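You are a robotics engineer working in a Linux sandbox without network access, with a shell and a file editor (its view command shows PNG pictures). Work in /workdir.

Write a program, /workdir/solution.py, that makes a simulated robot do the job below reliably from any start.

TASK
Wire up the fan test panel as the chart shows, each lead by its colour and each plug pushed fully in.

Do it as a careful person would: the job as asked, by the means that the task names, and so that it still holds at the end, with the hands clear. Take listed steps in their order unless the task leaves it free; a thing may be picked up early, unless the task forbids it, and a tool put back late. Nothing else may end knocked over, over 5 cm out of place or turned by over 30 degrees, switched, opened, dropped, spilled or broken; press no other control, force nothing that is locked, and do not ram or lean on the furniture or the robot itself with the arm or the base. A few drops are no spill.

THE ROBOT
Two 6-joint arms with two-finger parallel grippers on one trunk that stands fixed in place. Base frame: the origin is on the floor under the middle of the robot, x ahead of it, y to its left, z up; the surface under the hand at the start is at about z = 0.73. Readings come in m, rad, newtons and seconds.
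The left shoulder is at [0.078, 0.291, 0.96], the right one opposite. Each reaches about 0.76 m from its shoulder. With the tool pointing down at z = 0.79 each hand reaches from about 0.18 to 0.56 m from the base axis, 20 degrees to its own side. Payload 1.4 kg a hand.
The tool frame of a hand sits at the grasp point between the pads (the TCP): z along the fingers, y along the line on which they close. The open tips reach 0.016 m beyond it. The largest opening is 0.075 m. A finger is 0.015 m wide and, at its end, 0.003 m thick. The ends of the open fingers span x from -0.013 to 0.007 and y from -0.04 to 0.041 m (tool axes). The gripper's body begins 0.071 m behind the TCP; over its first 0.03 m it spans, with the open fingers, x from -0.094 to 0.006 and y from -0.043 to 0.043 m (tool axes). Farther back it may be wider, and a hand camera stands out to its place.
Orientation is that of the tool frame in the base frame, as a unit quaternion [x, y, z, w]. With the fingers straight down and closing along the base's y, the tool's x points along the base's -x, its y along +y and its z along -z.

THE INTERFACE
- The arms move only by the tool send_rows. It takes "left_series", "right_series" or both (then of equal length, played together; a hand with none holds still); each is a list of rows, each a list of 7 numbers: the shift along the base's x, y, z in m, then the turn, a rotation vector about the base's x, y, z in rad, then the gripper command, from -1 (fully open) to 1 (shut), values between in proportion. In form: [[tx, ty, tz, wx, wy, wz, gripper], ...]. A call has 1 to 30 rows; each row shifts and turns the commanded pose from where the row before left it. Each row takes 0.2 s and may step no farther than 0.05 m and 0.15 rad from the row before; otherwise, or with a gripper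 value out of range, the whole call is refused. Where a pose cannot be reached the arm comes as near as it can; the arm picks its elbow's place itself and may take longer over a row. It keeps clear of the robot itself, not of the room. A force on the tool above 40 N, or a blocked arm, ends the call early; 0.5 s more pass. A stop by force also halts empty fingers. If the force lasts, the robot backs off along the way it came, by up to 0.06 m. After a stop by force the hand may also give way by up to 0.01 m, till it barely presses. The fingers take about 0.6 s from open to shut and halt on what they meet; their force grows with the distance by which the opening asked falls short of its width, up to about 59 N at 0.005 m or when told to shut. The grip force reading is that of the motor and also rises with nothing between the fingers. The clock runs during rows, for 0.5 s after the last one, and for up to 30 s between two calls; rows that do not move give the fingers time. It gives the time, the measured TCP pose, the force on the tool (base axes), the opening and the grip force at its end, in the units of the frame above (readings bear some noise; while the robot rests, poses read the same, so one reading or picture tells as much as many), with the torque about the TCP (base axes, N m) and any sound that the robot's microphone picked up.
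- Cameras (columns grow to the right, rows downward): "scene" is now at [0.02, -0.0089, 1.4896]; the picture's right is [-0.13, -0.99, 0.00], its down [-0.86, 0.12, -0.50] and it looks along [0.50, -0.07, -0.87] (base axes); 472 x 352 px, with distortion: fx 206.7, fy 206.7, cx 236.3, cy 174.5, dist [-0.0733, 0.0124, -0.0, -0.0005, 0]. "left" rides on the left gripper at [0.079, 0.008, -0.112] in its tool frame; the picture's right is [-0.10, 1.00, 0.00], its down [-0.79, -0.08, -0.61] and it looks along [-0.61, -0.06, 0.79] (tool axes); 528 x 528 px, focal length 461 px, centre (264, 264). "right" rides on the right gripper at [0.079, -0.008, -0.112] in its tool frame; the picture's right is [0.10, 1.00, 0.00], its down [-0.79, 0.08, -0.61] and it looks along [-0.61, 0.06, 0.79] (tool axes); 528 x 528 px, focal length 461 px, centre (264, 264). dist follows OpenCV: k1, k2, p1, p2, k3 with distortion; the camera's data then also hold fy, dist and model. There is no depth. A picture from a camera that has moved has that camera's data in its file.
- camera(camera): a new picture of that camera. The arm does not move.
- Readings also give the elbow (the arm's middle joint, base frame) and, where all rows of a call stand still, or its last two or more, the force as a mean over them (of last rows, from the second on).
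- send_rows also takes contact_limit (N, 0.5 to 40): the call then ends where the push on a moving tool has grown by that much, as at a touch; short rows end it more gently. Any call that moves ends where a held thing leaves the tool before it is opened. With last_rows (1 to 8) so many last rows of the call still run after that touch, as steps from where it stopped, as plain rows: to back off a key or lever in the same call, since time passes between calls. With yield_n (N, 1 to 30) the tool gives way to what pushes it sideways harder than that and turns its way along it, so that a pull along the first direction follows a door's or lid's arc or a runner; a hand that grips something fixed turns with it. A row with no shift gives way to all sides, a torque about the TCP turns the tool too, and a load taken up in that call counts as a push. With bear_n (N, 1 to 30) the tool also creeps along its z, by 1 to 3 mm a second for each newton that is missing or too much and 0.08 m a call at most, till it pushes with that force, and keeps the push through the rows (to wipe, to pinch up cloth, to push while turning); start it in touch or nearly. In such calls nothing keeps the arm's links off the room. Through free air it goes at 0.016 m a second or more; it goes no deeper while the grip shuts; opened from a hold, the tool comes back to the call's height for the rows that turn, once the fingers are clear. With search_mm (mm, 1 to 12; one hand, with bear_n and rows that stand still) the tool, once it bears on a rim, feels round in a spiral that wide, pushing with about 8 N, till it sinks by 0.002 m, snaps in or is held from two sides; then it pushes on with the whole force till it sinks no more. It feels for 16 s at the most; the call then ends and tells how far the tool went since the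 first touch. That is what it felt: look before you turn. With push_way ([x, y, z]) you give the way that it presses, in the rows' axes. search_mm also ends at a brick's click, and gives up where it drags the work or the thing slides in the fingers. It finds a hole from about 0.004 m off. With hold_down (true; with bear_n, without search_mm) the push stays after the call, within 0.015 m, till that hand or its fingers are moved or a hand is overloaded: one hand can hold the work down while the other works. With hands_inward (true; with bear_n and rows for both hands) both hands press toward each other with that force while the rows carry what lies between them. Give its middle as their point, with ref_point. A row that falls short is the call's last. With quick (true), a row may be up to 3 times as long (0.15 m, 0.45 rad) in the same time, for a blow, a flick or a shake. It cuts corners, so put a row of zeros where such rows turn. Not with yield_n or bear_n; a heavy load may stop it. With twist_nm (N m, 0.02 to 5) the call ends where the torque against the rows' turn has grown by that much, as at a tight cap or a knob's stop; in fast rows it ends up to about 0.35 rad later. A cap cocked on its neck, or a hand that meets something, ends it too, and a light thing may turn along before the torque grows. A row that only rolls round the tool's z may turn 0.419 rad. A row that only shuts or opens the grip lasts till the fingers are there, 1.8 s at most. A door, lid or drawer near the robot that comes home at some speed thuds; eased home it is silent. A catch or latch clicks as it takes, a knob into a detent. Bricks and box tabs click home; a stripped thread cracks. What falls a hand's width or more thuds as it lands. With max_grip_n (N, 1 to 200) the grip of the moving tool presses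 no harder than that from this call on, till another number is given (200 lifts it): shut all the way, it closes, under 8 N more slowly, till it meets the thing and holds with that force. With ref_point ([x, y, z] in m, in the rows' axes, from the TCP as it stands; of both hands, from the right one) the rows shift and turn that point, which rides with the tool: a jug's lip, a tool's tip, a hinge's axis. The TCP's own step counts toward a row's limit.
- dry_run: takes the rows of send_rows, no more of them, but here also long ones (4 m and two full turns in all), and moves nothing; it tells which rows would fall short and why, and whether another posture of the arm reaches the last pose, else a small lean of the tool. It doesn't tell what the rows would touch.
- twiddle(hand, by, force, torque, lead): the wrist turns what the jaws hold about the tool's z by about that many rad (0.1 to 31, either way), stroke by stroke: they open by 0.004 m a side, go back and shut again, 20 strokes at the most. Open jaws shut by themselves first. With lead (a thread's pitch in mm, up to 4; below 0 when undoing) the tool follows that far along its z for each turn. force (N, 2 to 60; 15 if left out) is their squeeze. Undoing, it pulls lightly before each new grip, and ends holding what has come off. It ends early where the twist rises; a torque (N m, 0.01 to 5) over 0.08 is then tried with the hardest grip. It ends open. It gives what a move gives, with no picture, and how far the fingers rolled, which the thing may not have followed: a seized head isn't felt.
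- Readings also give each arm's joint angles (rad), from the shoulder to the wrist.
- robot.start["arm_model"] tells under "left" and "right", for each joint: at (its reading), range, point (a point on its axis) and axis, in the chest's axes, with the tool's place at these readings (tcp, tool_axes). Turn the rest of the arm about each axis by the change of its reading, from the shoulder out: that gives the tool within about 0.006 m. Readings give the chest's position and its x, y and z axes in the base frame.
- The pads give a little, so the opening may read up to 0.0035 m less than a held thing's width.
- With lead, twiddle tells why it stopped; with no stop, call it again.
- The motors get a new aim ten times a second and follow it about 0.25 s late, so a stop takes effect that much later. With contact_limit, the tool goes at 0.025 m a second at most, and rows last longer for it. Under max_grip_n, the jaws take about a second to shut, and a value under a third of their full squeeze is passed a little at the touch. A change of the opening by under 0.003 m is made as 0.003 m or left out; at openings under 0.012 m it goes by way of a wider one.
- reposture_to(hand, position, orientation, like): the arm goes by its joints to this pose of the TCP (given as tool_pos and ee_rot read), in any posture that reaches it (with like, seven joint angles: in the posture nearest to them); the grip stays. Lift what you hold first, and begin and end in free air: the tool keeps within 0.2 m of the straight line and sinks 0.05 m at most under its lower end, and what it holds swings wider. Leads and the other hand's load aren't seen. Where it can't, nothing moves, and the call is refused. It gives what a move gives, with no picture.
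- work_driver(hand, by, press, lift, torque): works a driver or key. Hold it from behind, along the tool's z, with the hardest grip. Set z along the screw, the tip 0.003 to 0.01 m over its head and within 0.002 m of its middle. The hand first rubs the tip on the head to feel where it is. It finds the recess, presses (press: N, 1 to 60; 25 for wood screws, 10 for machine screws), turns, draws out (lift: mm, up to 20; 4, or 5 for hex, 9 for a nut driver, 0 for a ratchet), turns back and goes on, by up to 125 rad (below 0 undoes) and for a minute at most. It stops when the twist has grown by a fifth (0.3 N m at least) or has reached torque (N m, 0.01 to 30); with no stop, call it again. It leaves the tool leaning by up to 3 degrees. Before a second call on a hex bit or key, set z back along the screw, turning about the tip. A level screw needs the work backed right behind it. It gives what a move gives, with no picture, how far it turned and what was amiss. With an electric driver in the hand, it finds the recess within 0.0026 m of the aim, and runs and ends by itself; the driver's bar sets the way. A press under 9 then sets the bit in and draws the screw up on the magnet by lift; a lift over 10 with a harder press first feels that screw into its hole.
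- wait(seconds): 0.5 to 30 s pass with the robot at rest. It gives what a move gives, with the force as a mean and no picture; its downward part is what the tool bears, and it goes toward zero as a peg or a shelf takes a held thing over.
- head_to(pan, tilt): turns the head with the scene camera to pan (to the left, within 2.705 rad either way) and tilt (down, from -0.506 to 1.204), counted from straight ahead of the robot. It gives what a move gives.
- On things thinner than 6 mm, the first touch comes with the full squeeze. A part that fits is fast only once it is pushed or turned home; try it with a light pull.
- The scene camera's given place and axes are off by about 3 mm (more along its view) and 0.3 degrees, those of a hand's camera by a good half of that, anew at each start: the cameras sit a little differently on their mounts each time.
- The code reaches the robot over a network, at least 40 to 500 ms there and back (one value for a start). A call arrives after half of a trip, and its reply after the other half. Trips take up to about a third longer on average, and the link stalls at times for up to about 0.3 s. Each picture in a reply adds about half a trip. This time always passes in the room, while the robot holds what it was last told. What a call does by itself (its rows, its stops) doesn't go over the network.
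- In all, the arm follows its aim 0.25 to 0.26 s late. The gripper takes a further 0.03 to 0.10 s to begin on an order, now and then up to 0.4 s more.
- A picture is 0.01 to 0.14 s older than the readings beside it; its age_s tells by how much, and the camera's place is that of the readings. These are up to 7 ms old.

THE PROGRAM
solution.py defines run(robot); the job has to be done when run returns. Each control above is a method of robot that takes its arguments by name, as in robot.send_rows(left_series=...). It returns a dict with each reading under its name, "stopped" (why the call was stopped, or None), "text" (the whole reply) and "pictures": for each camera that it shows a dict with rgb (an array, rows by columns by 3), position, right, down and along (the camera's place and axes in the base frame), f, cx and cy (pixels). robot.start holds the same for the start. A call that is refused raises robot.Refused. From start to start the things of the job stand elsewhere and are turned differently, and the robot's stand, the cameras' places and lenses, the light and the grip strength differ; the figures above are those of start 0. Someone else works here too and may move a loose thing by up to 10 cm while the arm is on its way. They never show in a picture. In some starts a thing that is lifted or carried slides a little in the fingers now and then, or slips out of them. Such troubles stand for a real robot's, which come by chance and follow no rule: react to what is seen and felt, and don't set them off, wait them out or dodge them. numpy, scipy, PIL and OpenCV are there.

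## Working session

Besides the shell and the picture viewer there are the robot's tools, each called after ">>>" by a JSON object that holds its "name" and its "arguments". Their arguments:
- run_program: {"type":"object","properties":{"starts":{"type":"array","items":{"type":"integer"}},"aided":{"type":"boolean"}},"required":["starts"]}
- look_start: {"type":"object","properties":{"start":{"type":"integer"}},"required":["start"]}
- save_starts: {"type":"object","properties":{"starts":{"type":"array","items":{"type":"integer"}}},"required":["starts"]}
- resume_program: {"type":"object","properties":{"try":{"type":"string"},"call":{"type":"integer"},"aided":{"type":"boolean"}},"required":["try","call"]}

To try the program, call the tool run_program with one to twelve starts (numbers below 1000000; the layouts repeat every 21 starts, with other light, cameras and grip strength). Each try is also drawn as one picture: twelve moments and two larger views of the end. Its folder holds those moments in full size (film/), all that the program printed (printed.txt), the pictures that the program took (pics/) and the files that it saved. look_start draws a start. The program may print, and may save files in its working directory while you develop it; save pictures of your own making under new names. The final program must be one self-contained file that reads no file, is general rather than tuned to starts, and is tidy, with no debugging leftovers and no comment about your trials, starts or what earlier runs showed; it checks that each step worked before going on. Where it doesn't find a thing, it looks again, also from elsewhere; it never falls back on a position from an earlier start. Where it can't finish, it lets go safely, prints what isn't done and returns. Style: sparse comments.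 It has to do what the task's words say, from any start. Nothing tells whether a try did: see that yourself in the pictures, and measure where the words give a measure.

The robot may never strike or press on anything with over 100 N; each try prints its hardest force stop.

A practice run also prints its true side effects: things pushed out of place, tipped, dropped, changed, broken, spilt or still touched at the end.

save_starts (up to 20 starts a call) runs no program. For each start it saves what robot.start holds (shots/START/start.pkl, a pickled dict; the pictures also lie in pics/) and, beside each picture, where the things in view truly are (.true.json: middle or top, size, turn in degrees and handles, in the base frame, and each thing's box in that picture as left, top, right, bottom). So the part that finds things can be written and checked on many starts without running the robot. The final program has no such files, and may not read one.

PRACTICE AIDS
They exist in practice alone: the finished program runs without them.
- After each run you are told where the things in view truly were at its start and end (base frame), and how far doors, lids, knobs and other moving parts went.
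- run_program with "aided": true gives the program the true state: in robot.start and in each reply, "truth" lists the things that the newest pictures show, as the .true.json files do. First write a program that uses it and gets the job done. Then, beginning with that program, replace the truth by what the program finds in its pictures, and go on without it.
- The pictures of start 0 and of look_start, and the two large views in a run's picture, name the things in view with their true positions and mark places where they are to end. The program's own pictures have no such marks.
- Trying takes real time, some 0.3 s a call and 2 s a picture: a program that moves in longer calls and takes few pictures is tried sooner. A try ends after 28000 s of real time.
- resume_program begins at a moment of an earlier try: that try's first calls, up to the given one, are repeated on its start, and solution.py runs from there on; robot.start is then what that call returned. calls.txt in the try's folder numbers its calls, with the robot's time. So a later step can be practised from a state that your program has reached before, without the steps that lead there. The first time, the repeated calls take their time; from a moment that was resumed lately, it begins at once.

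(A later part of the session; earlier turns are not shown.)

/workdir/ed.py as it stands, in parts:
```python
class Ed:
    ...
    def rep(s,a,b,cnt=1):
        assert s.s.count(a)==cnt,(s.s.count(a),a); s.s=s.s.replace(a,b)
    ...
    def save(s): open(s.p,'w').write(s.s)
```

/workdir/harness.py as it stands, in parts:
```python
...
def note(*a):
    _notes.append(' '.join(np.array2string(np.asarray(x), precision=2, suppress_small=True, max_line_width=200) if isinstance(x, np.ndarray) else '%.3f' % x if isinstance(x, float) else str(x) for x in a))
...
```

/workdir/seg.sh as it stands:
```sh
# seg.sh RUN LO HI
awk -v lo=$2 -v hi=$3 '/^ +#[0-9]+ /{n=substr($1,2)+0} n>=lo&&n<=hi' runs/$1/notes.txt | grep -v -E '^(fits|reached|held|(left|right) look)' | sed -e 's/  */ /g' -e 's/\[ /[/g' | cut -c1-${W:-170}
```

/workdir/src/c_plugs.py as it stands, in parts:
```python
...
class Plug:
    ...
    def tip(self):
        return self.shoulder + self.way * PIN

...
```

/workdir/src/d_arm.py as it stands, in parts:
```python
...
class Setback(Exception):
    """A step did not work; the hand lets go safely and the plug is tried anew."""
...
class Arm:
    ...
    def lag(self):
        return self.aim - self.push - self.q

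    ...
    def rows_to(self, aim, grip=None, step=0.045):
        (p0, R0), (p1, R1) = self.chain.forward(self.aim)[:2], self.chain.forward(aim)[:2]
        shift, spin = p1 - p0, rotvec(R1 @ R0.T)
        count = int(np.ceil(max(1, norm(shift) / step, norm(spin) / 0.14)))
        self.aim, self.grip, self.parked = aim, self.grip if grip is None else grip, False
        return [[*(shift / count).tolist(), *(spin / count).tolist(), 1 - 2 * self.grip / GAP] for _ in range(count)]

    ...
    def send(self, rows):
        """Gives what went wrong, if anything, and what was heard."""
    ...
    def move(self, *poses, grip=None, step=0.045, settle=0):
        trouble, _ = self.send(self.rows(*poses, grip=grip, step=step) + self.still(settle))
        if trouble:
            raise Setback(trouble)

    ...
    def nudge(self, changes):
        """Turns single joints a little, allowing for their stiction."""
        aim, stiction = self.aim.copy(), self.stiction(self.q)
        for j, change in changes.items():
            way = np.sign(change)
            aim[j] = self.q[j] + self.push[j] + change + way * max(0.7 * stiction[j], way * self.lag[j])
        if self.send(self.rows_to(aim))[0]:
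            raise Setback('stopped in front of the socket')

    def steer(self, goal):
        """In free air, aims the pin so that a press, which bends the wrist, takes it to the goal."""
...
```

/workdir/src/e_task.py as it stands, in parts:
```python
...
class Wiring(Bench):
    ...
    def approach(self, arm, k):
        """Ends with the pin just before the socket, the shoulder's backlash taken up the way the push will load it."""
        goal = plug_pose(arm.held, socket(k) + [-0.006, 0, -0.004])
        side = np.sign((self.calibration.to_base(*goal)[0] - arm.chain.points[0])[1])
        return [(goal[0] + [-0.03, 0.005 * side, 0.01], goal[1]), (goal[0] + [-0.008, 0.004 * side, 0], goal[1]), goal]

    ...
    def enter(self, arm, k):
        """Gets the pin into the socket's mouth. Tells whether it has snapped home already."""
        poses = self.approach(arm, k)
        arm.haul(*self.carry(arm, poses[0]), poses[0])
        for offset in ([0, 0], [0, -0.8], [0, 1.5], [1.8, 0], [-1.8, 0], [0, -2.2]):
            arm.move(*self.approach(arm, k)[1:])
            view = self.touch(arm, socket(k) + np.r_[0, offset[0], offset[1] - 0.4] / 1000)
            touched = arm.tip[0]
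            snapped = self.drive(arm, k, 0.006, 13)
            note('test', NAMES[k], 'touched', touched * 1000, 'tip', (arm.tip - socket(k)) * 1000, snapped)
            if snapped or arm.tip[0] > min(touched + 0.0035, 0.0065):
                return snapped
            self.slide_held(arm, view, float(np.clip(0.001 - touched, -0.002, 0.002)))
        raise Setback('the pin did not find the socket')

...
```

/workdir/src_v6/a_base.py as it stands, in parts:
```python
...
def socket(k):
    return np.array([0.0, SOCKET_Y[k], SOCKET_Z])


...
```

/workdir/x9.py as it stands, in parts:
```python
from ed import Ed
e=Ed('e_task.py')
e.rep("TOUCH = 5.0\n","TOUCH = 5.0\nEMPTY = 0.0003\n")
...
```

```bash
cd /workdir && cp -r src src_v7 && python3 - <<'E'
from ed import Ed
e=Ed('e_task.py')
e.rep("""            arm.move(*self.approach(arm, k)[1:])
            view = self.touch""","""            arm.move(*self.approach(arm, k)[1:])
            if arm.tip[0] > 0.001:
                note('STUCK', (arm.tip - socket(k)) * 1000)
                return False
            view = self.touch""")
e.save()
e=Ed('d_arm.py')
e.rep("""        if self.send(self.rows_to(aim))[0]:
            raise Setback('stopped in front of the socket')

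    def steer""","""        if self.send(self.rows_to(aim))[0] or abs(self.lag[1]) > 0.06:
            raise Setback('stopped in front of the socket')

    def steer""")
e.save()
E
cat src/c_plugs.py; cat g101.py
```

```text
def ramp(value, low, high):
    return np.clip((value - low) / (high - low), 0, 1)


class Colours:
    """How much each pixel of a view looks like each lead colour (0 to 1), judged against the table."""

    def __init__(self, view):
        def shrink(image):
            return cv2.resize(image, (image.shape[1] // 4, image.shape[0] // 4), interpolation=cv2.INTER_AREA)

        table = shrink(view.free) > 0.99
        spots = view.on_table(np.stack(np.indices(table.shape)[::-1], -1) * 4 + 1.5)
        table &= ~view.blocked(spots, *PANEL[0] + [[-0.002], [0.002]]) & inside(spots, TABLE)
        rgb = view.rgb if view.dist is not None else cv2.GaussianBlur(view.rgb, (0, 0), 0.7)
        usual = np.median(shrink(rgb)[table] if table.sum() > 100 else rgb[view.free > 0], 0)
        a, b, light = np.moveaxis(log_colour(np.log((rgb + 8) / (usual + 8)).astype(np.float32)), -1, 0)
        chroma, hue = np.hypot(a, b), np.degrees(np.arctan2(b, a))
        self.of = {}
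        for colour, own in HUES.items():
            width, full = (35, 0.55) if colour in ('green', 'blue') else (16, 0.8)
            self.of[colour] = ramp(chroma, 0.12, full) * ramp(abs((hue - own + 180) % 360 - 180), width, width - 6)
        plain = ramp(chroma, 0.35, 0.2)
        self.bare = (chroma < 0.17) & (light < 0.3) & (light > -0.6)
        weight = (table & (shrink(self.bare.astype(np.float32)) > 0.9)).astype(np.float32)
        size = 2 if view.dist is not None else int(np.clip(3.0 / view.p[2], 8, 24))
        filled = gaussian_filter(shrink(light) * weight, size / 2) / (gaussian_filter(weight, size / 2) + 1e-4)
        ground = np.clip(np.where(weight > 0, shrink(light), filled) * 100 + 128, 0, 255).astype(np.uint8)
        ground = (cv2.resize(cv2.medianBlur(ground, 2 * size + 1), light.shape[::-1]).astype(np.float32) - 128) / 100
        self.of['black'] = plain * ramp(ground - light, 0.3, 0.6)
        self.deep = ramp(ground - light, 0.5, 0.8)
        self.of['white'] = plain * ramp(light - ground, 0.1, 0.3)

    def foreign(self, colour, among=COLOURS):
        return np.max([self.of[other] for other in among if other != colour], 0)


def colours(view):
    view.colours = view.colours or Colours(view)
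    return view.colours


def edge_strength(view):
    """How sharp an edge each pixel lies on (0 to 1), for eight directions of its normal."""
    if view.edges is None:
        gy, gx = np.gradient(cv2.GaussianBlur(np.log(view.rgb + 15), (0, 0), 1.3), axis=(0, 1))
        slopes = np.array([np.linalg.norm(gx * np.cos(a) + gy * np.sin(a), axis=2) for a in np.arange(8) * np.pi / 8])
        view.edges = np.tanh(np.maximum(slopes - np.roll(slopes, 4, 0), 0) / 0.08)
    return view.edges


class Plug:
    def __init__(self, colour, shoulder, way, score=0.0):
        self.colour, self.shoulder, self.way, self.score = colour, shoulder, way, score

    @property
    def yaw(self):
        return float(np.arctan2(self.way[1], self.way[0]))

    @property
    def tilt(self):
        return float(-np.arcsin(self.way[2]))

    @property
    def middle(self):
        return self.shoulder - self.way * BARREL / 2

    @property
    def tip(self):
        return self.shoulder + self.way * PIN

    @property
    def axes(self):
        across = unit(np.cross(Z, self.way))
        return np.array([self.way, across, np.cross(self.way, across)])

    def points(self, local):
        return self.shoulder + local @ self.axes

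    def out_of(self, p, R):
        return Plug(self.colour, p + R @ self.shoulder, R @ self.way, self.score)

    def into(self, p, R):
        return Plug(self.colour, (self.shoulder - p) @ R, self.way @ R, self.score)

    def overlaps(self, other):
        a, b = (plug.points(np.outer(np.linspace(-BARREL, 0, 7), X))[:, :2] for plug in (self, other))
        return np.linalg.norm(a[:, None] - b, axis=2).min() < 0.0085

    def reversed(self):
        return Plug(self.colour, self.shoulder - self.way * BARREL, -self.way, self.score)

    def resting(self, tilt):
        """The plug on the table with its tail raised by this angle."""
        way = heading(self.yaw) * np.cos(tilt) - Z * np.sin(tilt)
        return Plug(self.colour, np.r_[self.middle[:2], AXIS_Z + abs(way[2]) * BARREL / 2] + way * BARREL / 2, way, self.score)


def plug_templates(step):
    """Kernels for the barrel, its flanks, its tail and the room ahead of it, at every 10 degrees."""
    reach = int(0.046 / step)
    dx, dy = np.mgrid[-reach:reach + 1, -reach:reach + 1] * step
    for yaw in np.radians(np.arange(-180, 180, 10)):
        s, t = dx * np.cos(yaw) + dy * np.sin(yaw), abs(dy * np.cos(yaw) - dx * np.sin(yaw))
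        parts = [(abs(s) < 0.013) & (t < 0.0055), (abs(s) < 0.02) & (t > 0.0115) & (t < 0.017),
                 (s < -0.02) & (s > -0.042) & (t < 0.003), (s > 0.026) & (s < 0.042) & (t < 0.004)]
        yield yaw, [(part / part.sum()).astype(np.float32) for part in parts]


def mesh(xs, ys, zs):
    return np.stack(np.meshgrid(xs, ys, zs, indexing='ij'), -1)


def find_plugs(view, colour, boxes, around, reach, least=0.3):
    """Rough poses of the plugs of that colour that lie on the table, best first. The boxes hide what is behind them."""
    step = 0.002
    spans = (np.arange(middle - half, middle + half, step) for middle, half in zip(around, np.add(reach, [0.04, 0.04])))
    grid = mesh(*spans, AXIS_Z)[:, :, 0]
    seen = view.warp(grid, view.free) * inside(grid, TABLE)
    for low, high in boxes:
        seen[view.blocked(grid, low, high)] = 0
    flat = view.warp(grid, colours(view).of[colour].astype(np.float32)) * seen
    best, way = np.zeros_like(flat), np.zeros_like(flat)
    for yaw, (barrel, flanks, tail, ahead) in plug_templates(step):
        score = cv2.filter2D(flat, -1, 0.85 * barrel - 0.7 * flanks + 0.25 * tail - 0.3 * ahead)
        way[score > best] = yaw
        best = np.maximum(best, score)
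    bare = view.warp(grid, colours(view).bare.astype(np.float32))
    best *= ramp(gaussian_filter(bare * seen, 12) / (gaussian_filter(seen, 12) + 0.01), 0.25, 0.5)
    rows, columns = np.nonzero((best == maximum_filter(best, 7)) & (best > least))
    plugs = []
    for i, j in sorted(zip(rows, columns), key=lambda ij: -best[ij]):
        plug = Plug(colour, grid[i, j] + heading(way[i, j]) * BARREL / 2, heading(way[i, j]), float(best[i, j]))
        if all(norm(plug.middle - other.middle) > 0.012 for other in plugs):
            plugs.append(plug)
    return plugs


def plug_outline(view, plug):
    """Points (along the plug, across it, up) on its outline in this view, with their normals in the picture."""
    angles = np.linspace(0, 2 * np.pi, 40, endpoint=False)

    def hull(rings):
        points = np.concatenate([np.c_[np.full(40, s), r * np.cos(angles), r * np.sin(angles)] for s, r in rings])
        uv = view.project(plug.points(points)).astype(np.float32)
        order = cv2.convexHull(uv, returnPoints=False)[:, 0]
        return points[order], uv[order]

    barrel = hull([(0, RADIUS - 0.001), (-0.001, RADIUS), (0.001 - BARREL, RADIUS), (-BARREL, RADIUS - 0.001)])
    relief = hull([(-BARREL, 0.0043), (-BARREL - RELIEF, 0.0027)])
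    cord = hull([(-BARREL - RELIEF, 0.0024), (-BARREL - RELIEF - 0.02, 0.0045)])
    pin = hull([(0, 0.0022), (PIN, 0.0022)])
    points, normals = [], []
    for (corners, uv), others in ((barrel, (relief, cord, pin)), (relief, (barrel, cord))):
        corners, uv = np.r_[corners, corners[:1]], np.r_[uv, uv[:1]]
        length = np.r_[0, np.cumsum(np.linalg.norm(np.diff(uv, axis=0), axis=1))]
        for s in np.arange(0, length[-1], max(2.0, length[-1] / 70)):
            k = np.searchsorted(length, s, 'right') - 1
            t = (s - length[k]) / (length[k + 1] - length[k])
            pixel = (uv[k] + t * (uv[k + 1] - uv[k])).tolist()
            if all(cv2.pointPolygonTest(other[1], pixel, True) < -1 for other in others):
                points.append(corners[k] + t * (corners[k + 1] - corners[k]))
                normal = unit(uv[k + 1] - uv[k])[::-1] * [1, -1]
                normals.append(normal * np.sign(normal @ (pixel - uv.mean(0))))
    return np.reshape(points, (-1, 3)), np.reshape(normals, (-1, 2))


def fit_plug(view, plug, spread, on_table=True):
    """Fits a plug's outline. Spread: the guess's deviations along, across, up, in yaw and in pitch.

    The score is the share of the outline in sight that was found. Black and white tell only on the table.
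    """
    edges, own = edge_strength(view), colours(view).of[plug.colour]
    covered = np.maximum(colours(view).foreign(plug.colour, HUES), 1 - view.free)
    trust = 0.7 if plug.colour in HUES else 0.5 if on_table else 0.0

    def pose(x):
        way = unit(plug.way + x[3:] @ plug.axes[1:])
        return Plug(plug.colour, plug.middle + x[:3] @ plug.axes + way * BARREL / 2, way)

    def merit(uv, normals):
        def look_up(image, offset=0, layer=()):
            u, v = np.moveaxis(np.clip(np.round(uv + offset * normals), 0, len(own) - 1).astype(int), -1, 0)
            return image[layer + (v, u)]

        sharp = look_up(edges, 0, (np.round(np.arctan2(normals[..., 1], normals[..., 0]) * 8 / np.pi).astype(int) % 8,))
        hidden = (look_up(covered, -3) > 0.4) | (uv.min(-1) < 2) | (uv.max(-1) > len(own) - 3)
        return np.where(hidden, 0.25, sharp * (1 - trust + trust * ramp(look_up(own, -3) - look_up(own, 3), 0, 0.6))), hidden

    points, normals = plug_outline(view, plug)
    if len(points) < 20:
        return None
    random, best = np.random.default_rng(0), np.zeros((1, 5))
    for count, scale in ((2000, 1.2), (60, 0.3), (40, 0.1)):
        xs = np.concatenate([best, *(best + scale * random.normal(size=(count, len(best), 5)) * spread)])
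        lever = points + X * BARREL / 2
        local = points + xs[:, None, :3] + np.cross(np.c_[0 * xs[:, 0], -xs[:, 4], xs[:, 3]][:, None], lever)
        scores = merit(view.project(plug.points(local)), normals)[0].mean(1) - 0.015 * ((xs / spread) ** 2).sum(1)
        best = xs[np.argsort(-scores)[:15]]
    # Neighbouring edge points err alike, the more so where a shadow passes for the plug.
    x, logs, weight = best[0], np.log(view.rgb + 15), 0.25 if plug.colour in HUES else 0.06
    for span in (3, 2):
        points, normals = plug_outline(view, pose(x))
        uv, offsets = view.project(pose(x).points(points)), np.arange(-span - 3, span + 3.1, 0.5)
        line, i = uv[:, None] + normals[:, None] * offsets[:, None], np.arange(len(uv))
        value, hidden = merit(line, normals[:, None])
        slope = np.linalg.norm(gaussian_filter1d(view.at(line, view.rgb if plug.colour in HUES else logs), 1.6, axis=1, order=1), axis=2)
        k = (value * np.sqrt(slope) * np.exp(-0.3 * (offsets / span) ** 2))[:, 6:-6].argmax(1) + 6
        in_sight = ~hidden[:, len(offsets) // 2]
        good = in_sight & (value[i, k] > 0.35)
        if good.sum() < 12:
            return None
        for _ in range(2):
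            k = k + np.argmax([slope[i, k - 1], slope[i, k], slope[i, k + 1]], 0) - 1
        found, start = uv + normals * (offsets[0] + 0.5 * peak(slope, k))[:, None], x
        x, _, weights = robust_fit(lambda x: ((view.project(pose(x).points(points)) - found) * normals).sum(1)[good],
                                   np.full(good.sum(), 0.6), np.diag(np.square(spread)) * weight, start=start)
    fitted = pose(x)
    good[good] = weights > 0.3
    fitted.score = good.sum() / max((0.7 if on_table else 0.4) * len(uv), in_sight.sum())
    front = (points[:, 0] > -0.0015) & (normals @ unit(view.project(fitted.tip) - view.project(fitted.middle)) > 0.5)
    if on_table and good[front].sum() < 2:
        fitted.score /= 2
    return fitted


def filled(view, plug):
    """Whether the barrel shows the plug's own colour wherever no cord lies over it."""
    sight = unit(plug.middle - view.p)
    across = unit(np.cross(sight, plug.way))
    body = plug.middle + mesh(np.linspace(-0.011, 0.011, 9), np.linspace(-0.0048, 0.0048, 5), 0)[..., :2] @ [plug.way, across]
    uv = view.project(body)
    own = (view.at(uv, colours(view).of[plug.colour] * view.free) > 0.4).mean()
    other = (view.at(uv, np.maximum(colours(view).foreign(plug.colour), 1 - view.free), 1) > 0.3).mean()
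    return own > 0.4 and (plug.score > 0.85 or own + other > (0.7 if plug.colour == 'white' else 0.85))


def has_tail(view, plug):
    """How clearly a cord leaves the plug's rear."""
    own = np.maximum(colours(view).of[plug.colour], 0.4 * colours(view).foreign(plug.colour))
    rays = mesh(np.linspace(-0.3, 0.3, 9), np.linspace(0.004, 0.032, 8), 0)[:, :, 0]
    local = np.stack([-BARREL - rays[..., 1], rays[..., 0] * rays[..., 1], -0.1 * rays[..., 1]], -1)
    uv = view.project(plug.points(local))
    return np.where(view.at(uv, view.free) > 0.99, view.at(uv, own), 0.4).mean(1).max()


def lying_plugs(view, colour, boxes, around, reach):
    """The plugs of that colour on the table near a place, surest first."""
    fits = [fit_plug(view, guess, [0.005, 0.002, 0.001, 0.15, 0.03])
            for rough in find_plugs(view, colour, boxes, around, reach)[:6] for guess in (rough, rough.reversed())]
    fits = [plug for plug in fits if plug and plug.score > 0.4 and filled(view, plug) and has_tail(view, plug) > 0.3]
    plugs = []
    for plug in sorted(fits, key=lambda plug: -plug.score - 0.6 * has_tail(view, plug)):
        if not any(plug.overlaps(other) for other in plugs):
            plugs.append(plug)
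    return plugs


def refit(view, plug):
    """The lying plug as a close view from behind shows it, or None. Its springy cord may hold its tail up."""
    fits = []
    for tilt in (0.0, 0.15, 0.3, 0.42):
        spread = [0.003 if view.registered else 0.005, 0.004, 0.0007, 0.1, 0.04 if tilt else 0.02]
        fit = fit_plug(view, plug.resting(tilt), spread, False)
        if fit and (fit.score > 0.7 or fit.score > 0.45 and filled(view, fit)):
            fits.append(fit)
            if fit.score > 0.93:
                break
    best = max(fits, key=lambda fit: fit.score - 0.3 * fit.tilt, default=None)
    return best and best.resting(best.tilt * (best.tilt > 0.06))


def clutter(view, among=COLOURS):
    """How surely each pixel shows one of these leads; a mere shadow counts for little."""
    return np.max([colours(view).of[colour] * (colours(view).deep if colour == 'black' else 1) for colour in among], 0)


def cover(view, plug):
    """How much lies over the plug or where the fingers are to come down; above 1 the barrel is hard to take."""
    body = np.zeros(view.grey.shape, np.uint8)
    outline = view.project(plug.points(plug_outline(view, plug)[0])).astype(np.int32)
    cv2.fillConvexPoly(body, cv2.convexHull(outline), 1)
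    margin = np.ones((2 * round(0.003 * view.f[0] / norm(plug.middle - view.p)) + 1,) * 2, np.uint8)
    core = cv2.erode(body, margin)
    # Along the outline, the plug's own shadow passes for a black cord.
    lead = np.where(cv2.dilate(body, margin) > core, colours(view).foreign(plug.colour, [*HUES, 'white']),
                    np.where(body, clutter(view, set(COLOURS) - {plug.colour}), clutter(view)))
    uv = view.project(plug.points(mesh(np.arange(-0.036, -0.003, 0.001), np.arange(-0.015, 0.0151, 0.001), 0)))
    # A cord of its own colour cannot be told from the barrel, but shows ahead of it.
    ahead = mesh(np.arange(0.002, 0.02, 0.001), np.arange(-0.012, 0.0121, 0.001), 0).reshape(-1, 3)
    ahead = plug.points(ahead[(abs(ahead[:, 1]) > 0.0035) | (ahead[:, 0] > 0.016) | (plug.colour in HUES)])
    own = view.at(view.project(ahead[ahead[:, 0] < -0.004]), clutter(view, [plug.colour]) * view.free) > 0.5
    return float(((view.at(uv, lead * view.free) > 0.5) * (1 + 5 * view.at(uv, core))).sum() + 3 * own.sum()) / 90


def at_fingertips(view, colour):
    p, R = view.tool
    around = view.project(p + R @ (FINGER[4] + FINGER[5]) / 2) + mesh(np.arange(-28, 29), np.arange(-28, 29), 0)[..., :2]
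    return (view.at(around, colours(view).of[colour] * view.free) > 0.5).sum() > 10


def trace_cord(view, plug):
    """Points every 5 mm along the plug's cord, as far as it shows."""
    own = colours(view).of[plug.colour] * view.free
    cost = gaussian_filter((1 - own) * np.where(view.free > 0, 0.8 - 0.65 * colours(view).foreign(plug.colour), 0.055), 2.0)
    paths, yaws, costs = plug.points(-X * (BARREL + RELIEF))[None, None], np.array([plug.yaw + np.pi]), np.zeros(1)
    paths[..., 2] = 2 * CORD_R
    bends = np.linspace(-0.36, 0.36, 9)
    for _ in range(40):
        yaws = (yaws[:, None] + bends).ravel()
        paths = np.repeat(paths, len(bends), 0)
        ends = paths[:, -1] + 0.005 * np.c_[np.cos(yaws), np.sin(yaws), 0 * yaws]
        costs = (costs[:, None] + 4 * bends ** 2).ravel() + view.at(view.project(ends), cost, 0.1)
        order = np.argsort(costs)
        cells = np.round(np.c_[ends[order] / 0.0012, yaws[order] / 0.12])
        keep = order[np.sort(np.unique(cells, axis=0, return_index=True)[1])[:120]]
        paths, yaws, costs = np.concatenate([paths, ends[:, None]], 1)[keep], yaws[keep], costs[keep]
    uv = view.project(paths[0])
    return paths[0, :1 + np.argmax(np.cumsum(0.5 * view.at(uv, own) - view.at(uv, cost, 0.1)))]


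def free_stretches(view, plug):
    """Places where the plug's cord can be pinched, nearest first.

    Each is given as the length of lead from there to the shoulder and the plug as if that were straight.
    """
    path, lead = trace_cord(view, plug), np.maximum(clutter(view), 1 - view.free)
    flanks = np.r_[np.arange(-0.012, -0.0045, 0.001), np.arange(0.005, 0.0125, 0.001)]
    for k in range(2, len(path) - 2):
        way, length = unit(path[k - 2] - path[k + 2]), BARREL + RELIEF + 0.005 * k
        straight = Plug(plug.colour, path[k] + way * length, way)
        along = np.linspace(-0.01, 0.01, 11) - length
        core, sides = (view.project(straight.points(mesh(along, across, 0))) for across in ([-0.001, 0, 0.001], flanks))
        if (view.at(core, colours(view).of[plug.colour]).max(1) > 0.4).all() and (view.at(sides, lead, 1) > 0.5).mean() < 0.05:
            yield length, straight
from look import *
def refit2(view, plug):
    fits = []
    for tilt, lift in ((0.0,0), (0.15,0), (0.3,0), (0.42,0), (0.0,0.004), (0.0,0.009)):
        spread = [0.003 if view.registered else 0.005, 0.004, 0.0015 if lift else 0.0007, 0.1, 0.04 if tilt or lift else 0.02]
        g=plug.resting(tilt); g.shoulder=g.shoulder+Z*lift
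        fit = fit_plug(view, g, spread, False)
        if fit and (fit.score > 0.7 or fit.score > 0.45 and filled(view, fit)):
            fit.lift=lift; fits.append(fit)
            if fit.score > 0.93:
                break
    return max(fits, key=lambda fit: fit.score - 0.3 * fit.tilt - 0.08*bool(fit.lift), default=None)
ims=[];n=0
for d in sorted(sum((glob.glob('runs/'+g) for g in sys.argv[1:]),[])):
    r=Run(d[5:]); last=[]; guess=None; notes=open(r.d+'/notes.txt').read().split('\n'); m=0; plans={}
    for l in notes:
        w=l.split()
        if w and w[0][0]=='#': m=int(w[0][1:])
        if w and w[0]=='PLAN': plans[m]=np.array(l.split('[')[1].split(']')[0].split(),float)/1000
    for e in r.shown:
        if e['tag'].startswith('lying') and e['id'][0] in plans and e['plugs']: guess=min(r.plugs(e),key=lambda q:norm(q.shoulder-plans[e['id'][0]]))
        if e['tag']=='hover':
            pl=(r.plugs(e) or [None])[0]; n+=1
            if pl is None or pl.score<0.93 or pl.tilt>0.06:
                v=r.view(e); f=refit2(v,guess)
                if f and f.lift:
                    u=np.clip((527-v.project(f.middle)).astype(int),60,468); pair=[]
                    for q in (pl,f):
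                        im=r.draw(e,(u[0]-45,u[1]-55,u[0]+45,u[1]+55),2,[q] if q else [],v); im[:22]=0
                        if q: cv2.putText(im,'%s#%d %.0f %.2f z%.0f'%(d.split('start')[1],e['id'][0],np.degrees(q.tilt),q.score,q.middle[2]*1000),(1,14),0,0.45,(0,255,255),1)
                        pair.append(im)
                    ims.append(np.hstack(pair))
            guess=pl or guess
sheet(ims[:30],5); print(len(ims),n)
```

View /workdir/v/a.png

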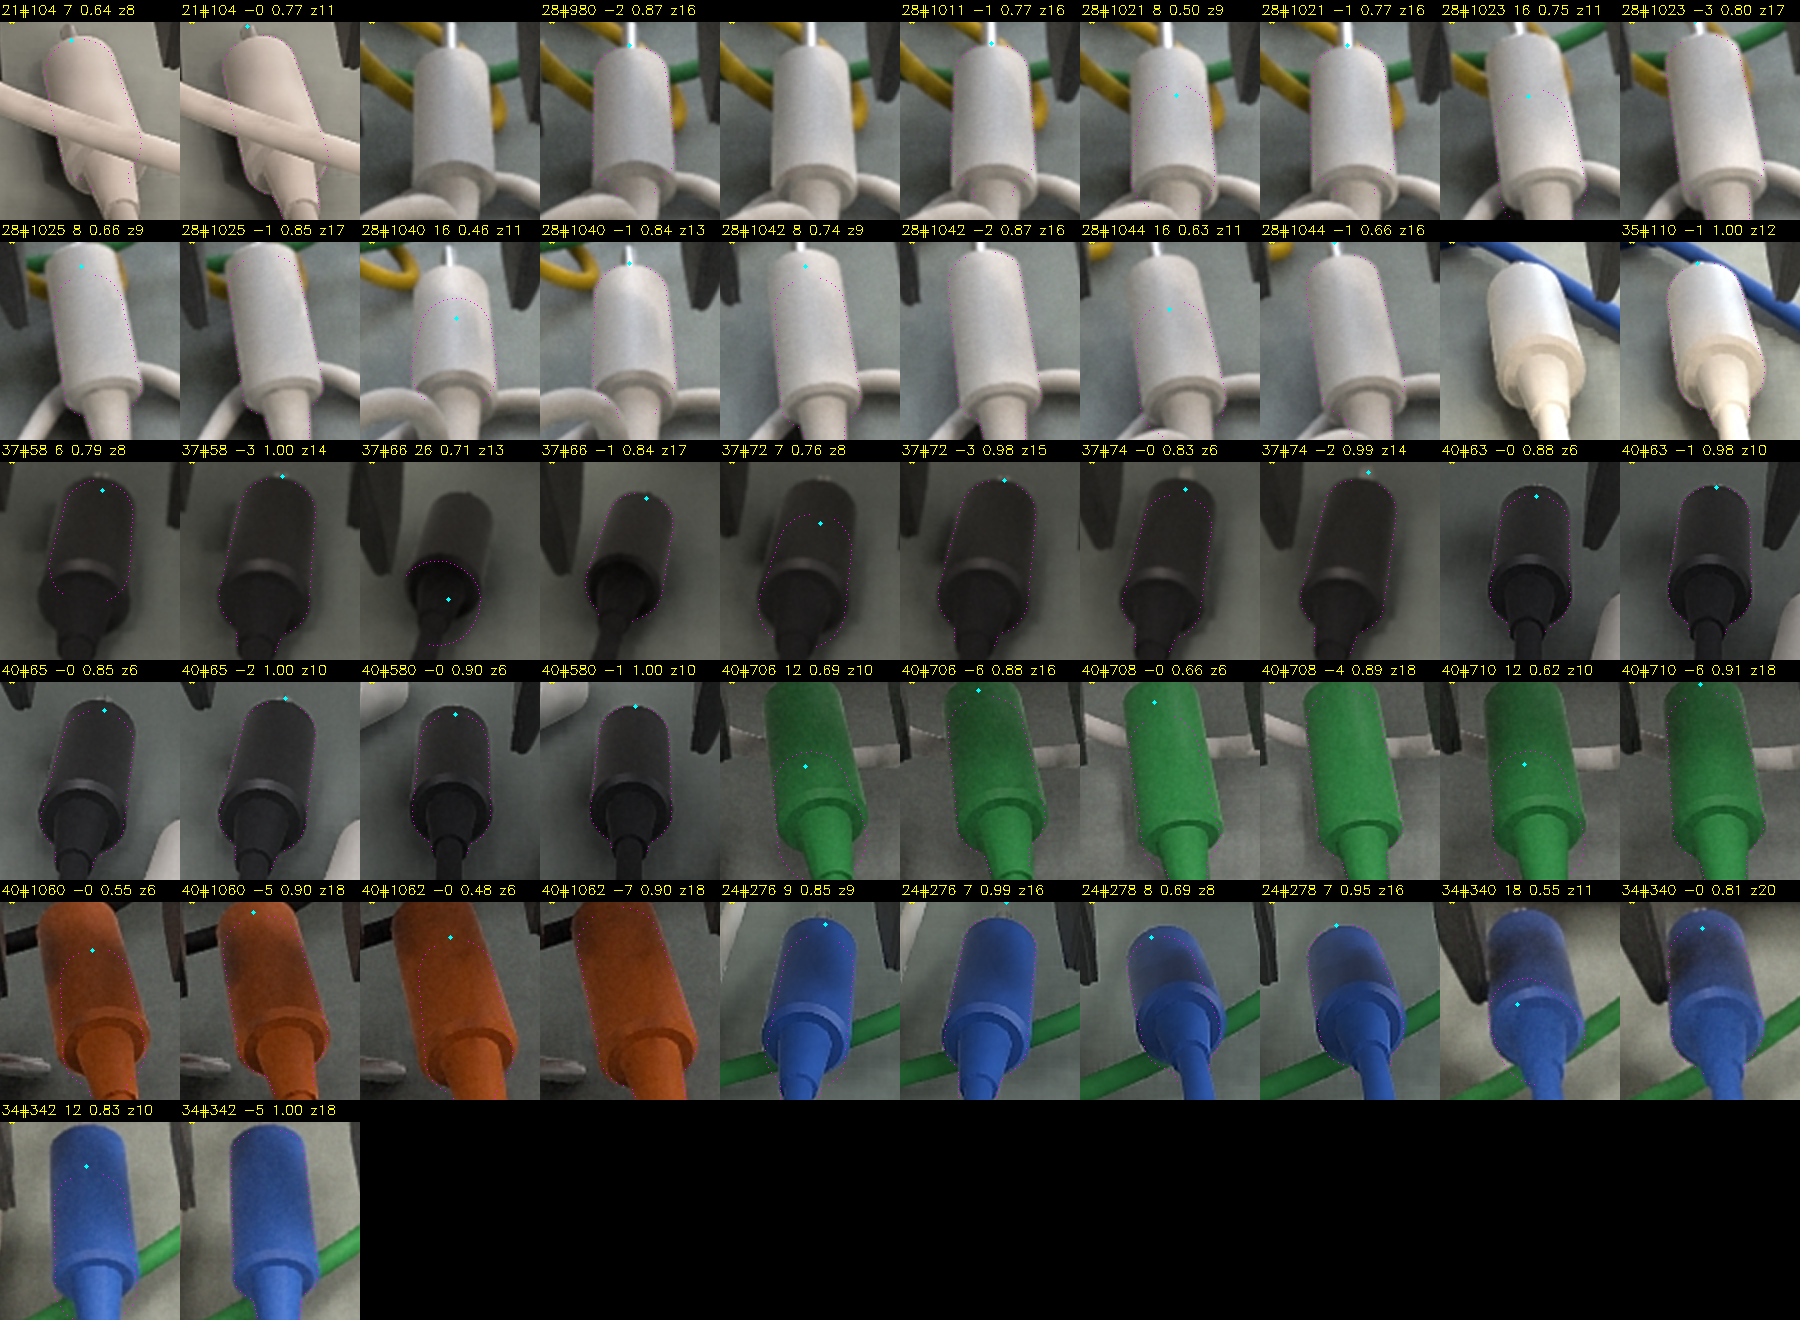

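```bash
cd /workdir && W=170 sh seg.sh 024_start37 55 82 | cut -c1-170; echo; W=170 sh seg.sh 024_start40 61 72 | cut -c1-170; echo;  W=170 sh seg.sh 024_start40 578 586 | cut -c1-170
```

```text
 #55 send_rows t=70.4 
 right at [-267.27 -31.34 162.47] lag [0.96 16.59 -14.4 11.31 9.54 7.09] F [-4.5 -9.8 -2.7] w 74.900 
 #56 camera t=None 
found black [-76.22 -30.34 6.75 28.04 0.95]
PLAN black [-62.98 -23.29 6.8 ] 28.036 B try 0 cover 0.600
HOLD right 0.593 0.000 None
 #57 send_rows t=73.9 
 right at [-93.73 -37.66 38.94] lag [-5.37 18.66 -0.33 0.07 -8.36 -9.46] F [1.5 2.2 2.2] w 26.000 
 #58 camera t=None 
hover 0.793 [4.53 3.26 -0.3 ] 0.757 tilt 6.138
SETBACK a pose is out of reach
 #59 send_rows t=75.7 
 right at [-95.46 -38.08 36.84] lag [-2.05 -3.23 2.04 -0.43 -1.24 -3. ] F [1.9 2.6 -0.2] w 23.000 
 #60 send_rows t=77.1 
 right at [-116.2 -36.9 93.94] lag [0.77 -24.4 -3.57 5.44 5.08 7.73] F [-3.9 -6.5 -1.5] w 23.000 
 #61 send_rows t=81.6 
 right at [-274. -666.89 292.44] lag [-9.41 -11.12 13.03 -11.39 -9.19 -9.75] F [4.3 -2. 4.2] w 23.000 
 #62 send_rows t=84.2 
 left at [-133.23 -61.74 164.85] lag [3.26 10.62 -0.23 -2.81 1.72 5.88] F [-6.2 3.8 -0.8] w 74.800 
 #63 camera t=None 
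found black [-98.3 -49.63 6.34 28.26 1. ]
PLAN black [-85.08 -42.53 6.34] 28.262 B try 1 cover 0.033
HOLD right 0.593 0.000 None
 #64 send_rows t=88.6 
 left at [-285.13 259.36 292.44] lag [-5.16 15.31 -13.37 4.91 -5.8 -5.31] F [0. -0.4 0.2] w 74.800 
 #65 send_rows t=93.5 
 right at [-114.31 -58.31 41.78] lag [-4.21 25.89 -4.94 1.2 2.92 1.15] F [-0.6 0.1 2.3] w 26.000 
 #66 camera t=None 
hover 0.711 [-4.31 5.43 0.16] 3.211 tilt 26.197
SETBACK a pose is out of reach
 #67 send_rows t=95.3 
 right at [-114.4 -58.44 41.34] lag [-1.01 -1.1 2.49 0.91 0.35 -0.62] F [0.6 0.8 -1. ] w 23.000 
 #68 send_rows t=96.7 
 right at [-136.26 -59.05 94.32] lag [4.08 -14.07 -20.02 15.72 9.75 8.63] F [2.9 4.9 -1.8] w 23.000 
 #69 send_rows t=98.6 
 right at [-217.72 -51.79 161.04] lag [5.78 25.13 -36.65 23.17 -0.87 13.08] F [-1.7 -5.1 -2.3] w 74.700 
 #70 camera t=None 
found black [-77.19 -30.15 6.55 27.89 0.98]
PLAN black [-63.94 -23.13 6.61] 27.889 B try 2 cover 0.567
HOLD right 0.593 0.000 None
 #71 send_rows t=101.8 
 right at [-93.58 -41.41 35.85] lag [-0.04 17.61 -7.21 0.18 -7.84 -3.47] F [0. 0.8 2.2] w 25.900 
 #72 camera t=None 
hover 0.759 [-6.03 -4.31 -0.11] 0.494 tilt 6.696
 #73 send_rows t=103.4 
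 right at [-99.85 -46.14 38.63] lag [-4.88 41.2 -74.32 39.28 -5.9 3.96] F [-9.1 -10.5 1.2] w 25.900 
 #74 camera t=None 
hover 0.833 [1.92 5.14 -0. ] 0.520 tilt -0.000
 #75 send_rows t=105.8 
 right at [-96.28 -37.11 27.07] lag [-1.14 49.83 -14.11 -4.3 4.57 4.14] F [-0.7 -1.2 5.9] w 25.700 
 #76 send_rows t=106.5 
 right at [-96.08 -37.33 27.11] lag [0.8 45.05 -19.44 -1.65 6.38 6.87] F [-4.5 -6.8 5.1] w 25.700 
 #77 send_rows t=107.3 
 right at [-95.98 -37.29 26.91] lag [0.45 44.11 -18.3 -15.03 5.04 7.2 ] F [-9. -10.6 5.6] w 25.700 
 #78 send_rows t=108.2 
 right at [-93.22 -34.06 28.28] lag [-0.76 43.14 -18.16 4.55 3.45 5.06] F [-2.9 -4.4 4.3] w 12.400 
 #79 send_rows t=109.8 
 right at [-118.75 -51.47 82.92] lag [0.74 -17.73 -18.64 12.04 2.98 6.52] F [-3.7 -4.9 -1.5] w 12.400 
 #80 camera t=None 
 #81 send_rows t=111.9 
 right at [-118.34 -144.13 85.46] lag [-3.21 -12.1 2.9 -6.11 9.8 7.8 ] F [5.3 6.7 -0.6] w 12.400 
 #82 send_rows t=113.1 
 right at [-108.32 -223.09 84.96] lag [-0.58 -10.7 -0.62 4.79 12.21 14.42] F [5.4 5.6 -1.4] w 12.400 

 #61 camera t=None 
found black [-120.52 -52.32 6.24 19.38 1. ] [-176.07 -78.62 6.75 -155.47 0.52]
PLAN black [-106.37 -47.35 6.25] 19.377 B try 0 cover 0.400
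HOLD right 0.593 0.000 None
 #62 send_rows t=89.7 
 right at [-138.93 -58.4 36.92] lag [-3.98 7.88 15.03 -15.83 -6.58 -10.97] F [1.2 1.3 1.7] w 25.900 
 #63 camera t=None 
hover 0.883 [7.76 -1.47 0.25] 0.870 tilt -0.000
 #64 send_rows t=91.9 
 right at [-128.28 -60.17 41.98] lag [-3.71 -15.97 -9.42 -7.07 -3.66 -7.56] F [0.7 2.6 -0.3] w 25.900 
 #65 camera t=None 
hover 0.855 [-0.49 3.65 0. ] 0.204 tilt -0.000
 #66 send_rows t=94.6 
 right at [-130.16 -57.9 22.51] lag [-0.66 34.82 1.93 -22.49 -0.43 -0.79] F [-6.9 -8.9 6.6] w 25.600 
 #67 send_rows t=95.5 
 right at [-127.88 -54.24 22.8 ] lag [3.45 30.1 -8.49 -6.58 0.9 -1.92] F [-5.9 -8. 5.1] w 25.900 
 #68 send_rows t=96.5 
 right at [-127.59 -54.35 23.22] lag [1.31 29.6 0.56 1.47 1.31 -1.93] F [1.7 0.9 4. ] w 25.900 
 #69 send_rows t=97.7 
 right at [-127.75 -53.32 22.59] lag [0.24 28.08 0.32 6.06 5.56 -2.95] F [-2.6 -2.5 3.9] w 12.200 
 #70 send_rows t=99.5 
 right at [-153.81 -66.43 82.38] lag [-0.1 -20.73 -12.58 6.51 3.09 3.51] F [-0.6 -1.8 -3.2] w 11.800 
 #71 camera t=None 
SLID [-2.76 -0.51 3.93]
 #72 send_rows t=101.9 
 right at [-135.59 -145.19 83.1 ] lag [-3.72 -19.65 7.31 -5.71 -4.26 4.11] F [5. 5.8 -1.5] w 11.800 

 #578 camera t=None 
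found black [-140.64 -112.39 6.32 42.1 1. ]
PLAN black [-129.51 -102.33 6.29] 42.104 B try 0 cover 0.189
HOLD right 0.593 0.000 None
 #579 send_rows t=811.6 
 right at [-158.9 -127.86 40.77] lag [-11.82 33.5 -30.14 12.91 -32.71 -24.15] F [-0.4 0.2 2.1] w 25.900 
 #580 camera t=None 
hover 0.903 [5.02 0.28 0.21] 0.939 tilt -0.000
 #581 send_rows t=814.0 
 right at [-155.41 -129.12 22.5 ] lag [-12.85 52.15 -33.43 -12.84 -32.53 -24.24] F [-1.8 -2.5 6.6] w 25.600 
 #582 send_rows t=814.9 
 right at [-153.04 -126.11 22.62] lag [-18.25 47.66 -46.58 6.47 -35.66 -27.2 ] F [-4.6 -3.6 3.3] w 25.900 
 #583 send_rows t=815.9 
 right at [-152.89 -126.04 22.82] lag [-16.51 47.56 -44.89 18.95 -31.56 -27.23] F [-1.6 0.4 3.1] w 25.900 
 #584 send_rows t=817.1 
 right at [-152.7 -125.25 21.82] lag [-17.95 43.05 -40.95 19.49 -28.74 -25.19] F [-3.5 -2.8 3. ] w 12.200 
 #585 send_rows t=818.9 
 right at [-169.67 -145.06 85.42] lag [-5.99 2.53 -39.96 21.77 -22.63 -16.68] F [-0.2 -0.3 -2.7] w 12.200 
 #586 camera t=None 
```

```bash
cd /workdir && sed -e 's/(0.0,0.004), (0.0,0.009))/(0.0,0.004), (0.0,0.009), (0.0,-0.004))/' -e 's/if f and f.lift:/if f and f.lift<0:/' g101.py > g102.py && time python3 g102.py '023_*' '024_*' '025_*' 2>&1 | tail -3
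```

```text
2 443
real	1m31.862s
user	1m28.295s
sys	0m2.492s
```

View /workdir/v/a.png

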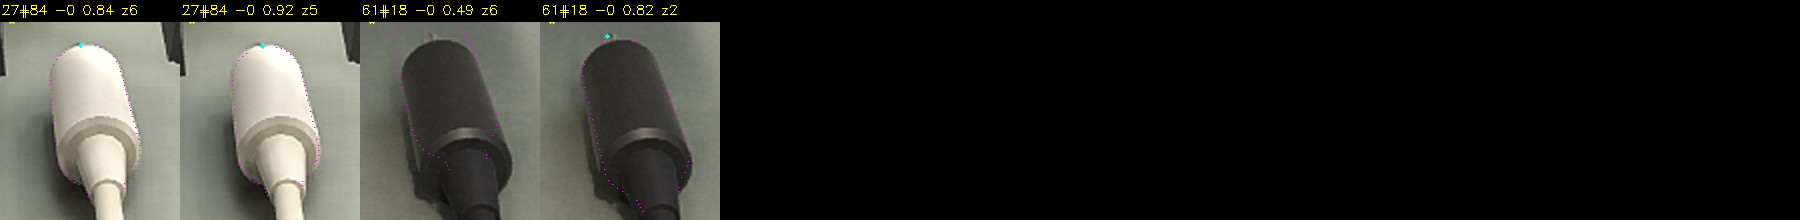

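```bash
cd /workdir && f(){ echo "== $1 $2"; W=130 sh seg.sh $1 $2 $3 | grep -v '^ #.*camera' | cut -c1-130 | grep -v '^ #' | head -${4:-14}; }; f 024_start40 705 720 16; f 024_start40 1059 1072; f 025_start24 275 288; f 025_start34 339 352; f 024_start28 1020 1034; f 024_start35 109 118 8
```

```text
== 024_start40 705
 left at [-111.76 61.65 43.74] lag [-3.79 25.62 -3.1 -13.05 2.27 -3.19] F [-0.4 0.9 2.6] w 25.900 
hover 0.695 [-6.49 -0.25 -1.04] -0.663 tilt 11.833
 left at [-114.08 61.76 50.39] lag [-6.78 25.34 -18.76 4.65 -6.36 -15.07] F [-4.5 0. 1.5] w 25.900 
hover 0.657 [7.12 0.92 0. ] 2.073 tilt -0.000
 left at [-108.76 60.28 43.19] lag [-0.06 -6.57 9.88 -21.65 2.61 1.1 ] F [4.7 0. -2.1] w 25.900 
hover 0.623 [-7.2 -0.15 0. ] -0.182 tilt 12.258
 left at [-115.23 62.26 24.26] lag [-2.45 22.5 -3.09 -11.68 -6.69 -7.33] F [-0.7 -1.1 2.3] w 25.900 
 left at [-110.78 61.17 25.16] lag [-6.57 17.14 -8.73 -7.32 -4.7 -9. ] F [1.5 -1.3 0. ] w 25.900 
 left at [-110.5 61.15 25.1 ] lag [-6.19 16.72 -8.57 -6.09 -3.99 -9.2 ] F [-0.1 -1. 0.8] w 12.200 
 left at [-139.05 58.73 92.36] lag [-3.32 -4.49 -16.24 2.71 0.06 -2.3 ] F [-1.3 -0.5 -2.4] w 12.200 
SLID [3.08 -0.94 10.77]
 left at [-84.73 69.4 58.6 ] lag [-6.04 22.81 -18.18 -12.91 -5.73 -13.88] F [-6.6 -0.8 1. ] w 12.200 
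 left at [-55.97 74.61 48.29] lag [-9.11 28.7 -30.04 13.05 -9.81 -15.81] F [-5.7 -0.3 1. ] w 12.200 
steer [-10.24 0.43 -2.46] error [-0.17 -1.68]
 left at [-37.95 75.29 55.64] lag [-4.42 21.73 -0.75 49.16 -3.06 -8.75] F [-7.2 -0.1 1.2] w 12.200 
SLID [0.12 -0.02 8.02]
== 024_start40 1059
 left at [-116.56 -171.84 39.79] lag [-1.23 9.78 8.38 -7.29 1.24 3.87] F [-0.1 0.5 1. ] w 25.900 
hover 0.550 [8.89 0.73 -1.33] -2.864 tilt -0.000
 left at [-105.55 -168.88 41.6 ] lag [-4.3 -8.53 -12.25 -2.22 -13.58 -10.2 ] F [-2.6 0.9 -0.2] w 25.900 
hover 0.476 [-0.52 -1.48 0. ] -0.992 tilt -0.000
 left at [-104.46 -172.45 19.51] lag [-2.97 18.41 10.75 -3.44 -4.57 -0.66] F [-0.4 0.3 5.2] w 25.900 
 left at [-104.67 -172.33 19.68] lag [-2.23 5.97 9.46 10.39 -8.6 -3.52] F [-0.3 0.1 2.7] w 25.900 
 left at [-104.64 -172.3 19.54] lag [-3.44 11.69 8.71 10.01 -8.74 -4.02] F [-0.9 0.6 4.1] w 25.900 
 left at [-104.87 -171.83 19.57] lag [-2.3 12.04 8.37 8.18 -10.26 -4.14] F [-0.2 0.3 2.2] w 12.200 
 left at [-132.44 -173.24 83.04] lag [-0.99 -17.19 -13.33 13.28 -1.31 2.05] F [0.1 1.6 -3.8] w 12.200 
SLID [-8.78 -1.7 14.42]
 left at [-71.31 -159.55 53.53] lag [-7.43 19.1 -23.55 5.64 -6.45 -8.28] F [-3.2 2.2 2.2] w 12.200 
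 left at [-53.87 -155.09 45.4 ] lag [-20.62 31.94 -34.99 -18.85 -5.13 -19.5 ] F [-15.5 4.5 1.8] w 12.200 
SETBACK the plug has turned in the fingers
 left at [-106.54 -161.15 30.63] lag [-1.48 34.94 11.85 35.37 -13.77 -1.46] F [-2. 1.9 4.2] w 12.200 
== 025_start24 275
 left at [-111.76 -77.39 52.03] lag [-5.3 10.29 -10.18 -2. -10.19 -8.35] F [-3.2 2.4 0.7] w 25.800 
hover 0.853 [4.02 -0.96 0. ] -11.726 tilt 9.178
 left at [-113.73 -79.91 48.51] lag [1.25 -12.75 11.7 -16.76 10.34 -9.77] F [4.7 -3.2 -0.7] w 25.800 
hover 0.690 [7.52 3.63 -0. ] 3.194 tilt 7.596
 left at [-103.64 -77.63 23.84] lag [-1.58 23.68 6.41 -6.68 3.19 -1.68] F [-2.9 2.7 3.8] w 25.800 
 left at [-103.07 -77.17 23.7 ] lag [-3.06 20.82 -4.54 3.57 6.04 -1.02] F [-5.2 3.4 2.5] w 25.800 
 left at [-103.32 -77.23 24.04] lag [0.18 21.15 -2.31 3.39 5.78 2.32] F [-0.4 -0.5 1.8] w 25.800 
 left at [-103.45 -77.37 24.03] lag [-0.72 21.21 -2.4 3.29 6.11 2.31] F [0.1 0. 2.1] w 12.400 
 left at [-125.96 -88.7 89.34] lag [0.24 -10.29 -16.86 7.88 1.66 3.77] F [-2.6 3.4 -1.5] w 12.400 
HOIST blue [-100. -15. 6.5]
 left at [-122.18 -83.2 169.4 ] lag [-5.28 -13.31 6.15 -0.15 -12.21 -10.15] F [5.4 -4.7 -0.4] w 12.400 
 left at [-121.15 -77.36 249.38] lag [-6.32 -13.91 -7.99 1.54 -6.11 -11.01] F [-4.7 2.8 -3.5] w 12.400 
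== 025_start34 339
 left at [-108.36 -82.96 39.74] lag [0.07 9.62 14.07 -4.37 11.33 5. ] F [-1.3 2.8 2.6] w 25.900 
hover 0.549 [-4.83 5.75 -0.81] 4.944 tilt 17.545
 left at [-108.49 -74.49 48.86] lag [-3.82 11.98 -7.76 5.53 -4.66 9.85] F [-7.2 4.3 1.5] w 25.900 
hover 0.828 [-3.24 -0.28 -0. ] -2.166 tilt 12.354
 left at [-112.48 -77.37 24.19] lag [-0.67 17.99 10.44 -5.93 7.53 -2.69] F [0.4 0.1 3. ] w 26.100 
 left at [-113.15 -77.06 23.07] lag [-1.49 15.81 9.91 -6.34 7.83 -2.66] F [-0.3 0.9 3.2] w 12.300 
 left at [-134.05 -87.69 91.49] lag [0.3 -22.02 1.27 3.97 1.51 3.63] F [4.3 -2.5 -1.8] w 12.300 
HOIST blue [-100. 145. 6.5]
 left at [-129.14 -82.59 167.31] lag [0.25 -25.41 13.19 0.03 6.32 -11.64] F [2.8 -0.9 -1.6] w 12.300 
 left at [-119.3 -75.39 247.41] lag [-5.3 -22.35 -5.43 8.36 -4.31 -9.51] F [3. -3.5 -1. ] w 12.300 
 left at [-119.33 -76.47 320.58] lag [5.29 -25.71 2.15 2.22 12.68 -5.81] F [-1.3 1.9 -3.5] w 12.300 
== 024_start28 1020
 left at [-197.55 -10.52 41.3 ] lag [-5.49 8.04 13.42 -10.65 -8.86 -1.84] F [-0.8 0.1 1.2] w 25.600 
hover 0.500 [-2.31 -3.33 -0.29] -6.459 tilt 8.154
 left at [-196.56 -14.52 47. ] lag [0.29 10.97 -1.55 -0.9 -7.9 -3.64] F [-3.9 1.5 0. ] w 25.600 
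hover 0.754 [-6.46 5.34 0. ] -1.601 tilt 15.649
 left at [-201.53 -10.6 50.13] lag [-0.51 10.93 -6.92 7.34 3.45 -3.7 ] F [-3. 2.9 0.4] w 25.600 
hover 0.657 [4.89 -5.64 0. ] 0.794 tilt 7.775
 left at [-198.24 -13.83 22.73] lag [-6.44 17.07 12.4 -18.64 -8.24 2.24] F [-0.2 0.4 5.2] w 25.600 
 left at [-196.23 -14.47 23.18] lag [-5.3 16.66 12.89 -10.25 -9.83 2.17] F [-0.1 0. 3.7] w 12.600 
 left at [-213.41 4.58 90.61] lag [-9.9 -14.34 3.9 -6.15 -13.75 -2.16] F [0.7 0. -3.6] w 12.600 
SETBACK the plug sits badly in the fingers
 left at [-214.56 5.14 22.54] lag [-6.04 16.44 16.15 -24.48 0.74 -3.27] F [-2.2 1. 6.7] w 12.600 
 left at [-215.36 3.6 22.76] lag [-3.8 0.92 3.88 -6.65 2.91 -1.96] F [-1.4 1. 0.8] w 24.100 
 left at [-233.61 2.36 97.23] lag [-4.51 -12.27 3.46 -3.3 0.91 8.98] F [0.7 0.4 -3.5] w 24.500 
 left at [-255.48 -16.59 165.61] lag [-4.6 -0.39 10.85 -9.21 1.5 11.1 ] F [-2.8 1. -0.8] w 74.900 
== 024_start35 109
 left at [-123.91 -186.36 39.73] lag [-3.39 13.17 9.04 -5.99 -11.36 -6.93] F [0.7 -0.6 2. ] w 26.000 
SETBACK the plug is not where it was seen
 left at [-124.57 -186.75 39.09] lag [-0.89 4.61 -7.83 3.61 3.24 -1.53] F [-0.9 1.5 0.5] w 23.000 
 left at [-144.09 -187.49 93.34] lag [2.93 -21.39 -6.29 6.06 5.43 3.23] F [-0.4 1.1 -2.9] w 23.000 
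 left at [-201.15 -166.62 164.24] lag [-1.14 15.5 -6.57 1.41 -11.11 3.15] F [-6. 7.2 -3.2] w 74.700 
found white [-116.78 -200.21 6.72 -39.02 1. ]
PLAN white [-105.12 -209.65 6.81] -39.016 1 by cord try 1 cover 0.433
HOLD right 0.230 0.000 0.067
```

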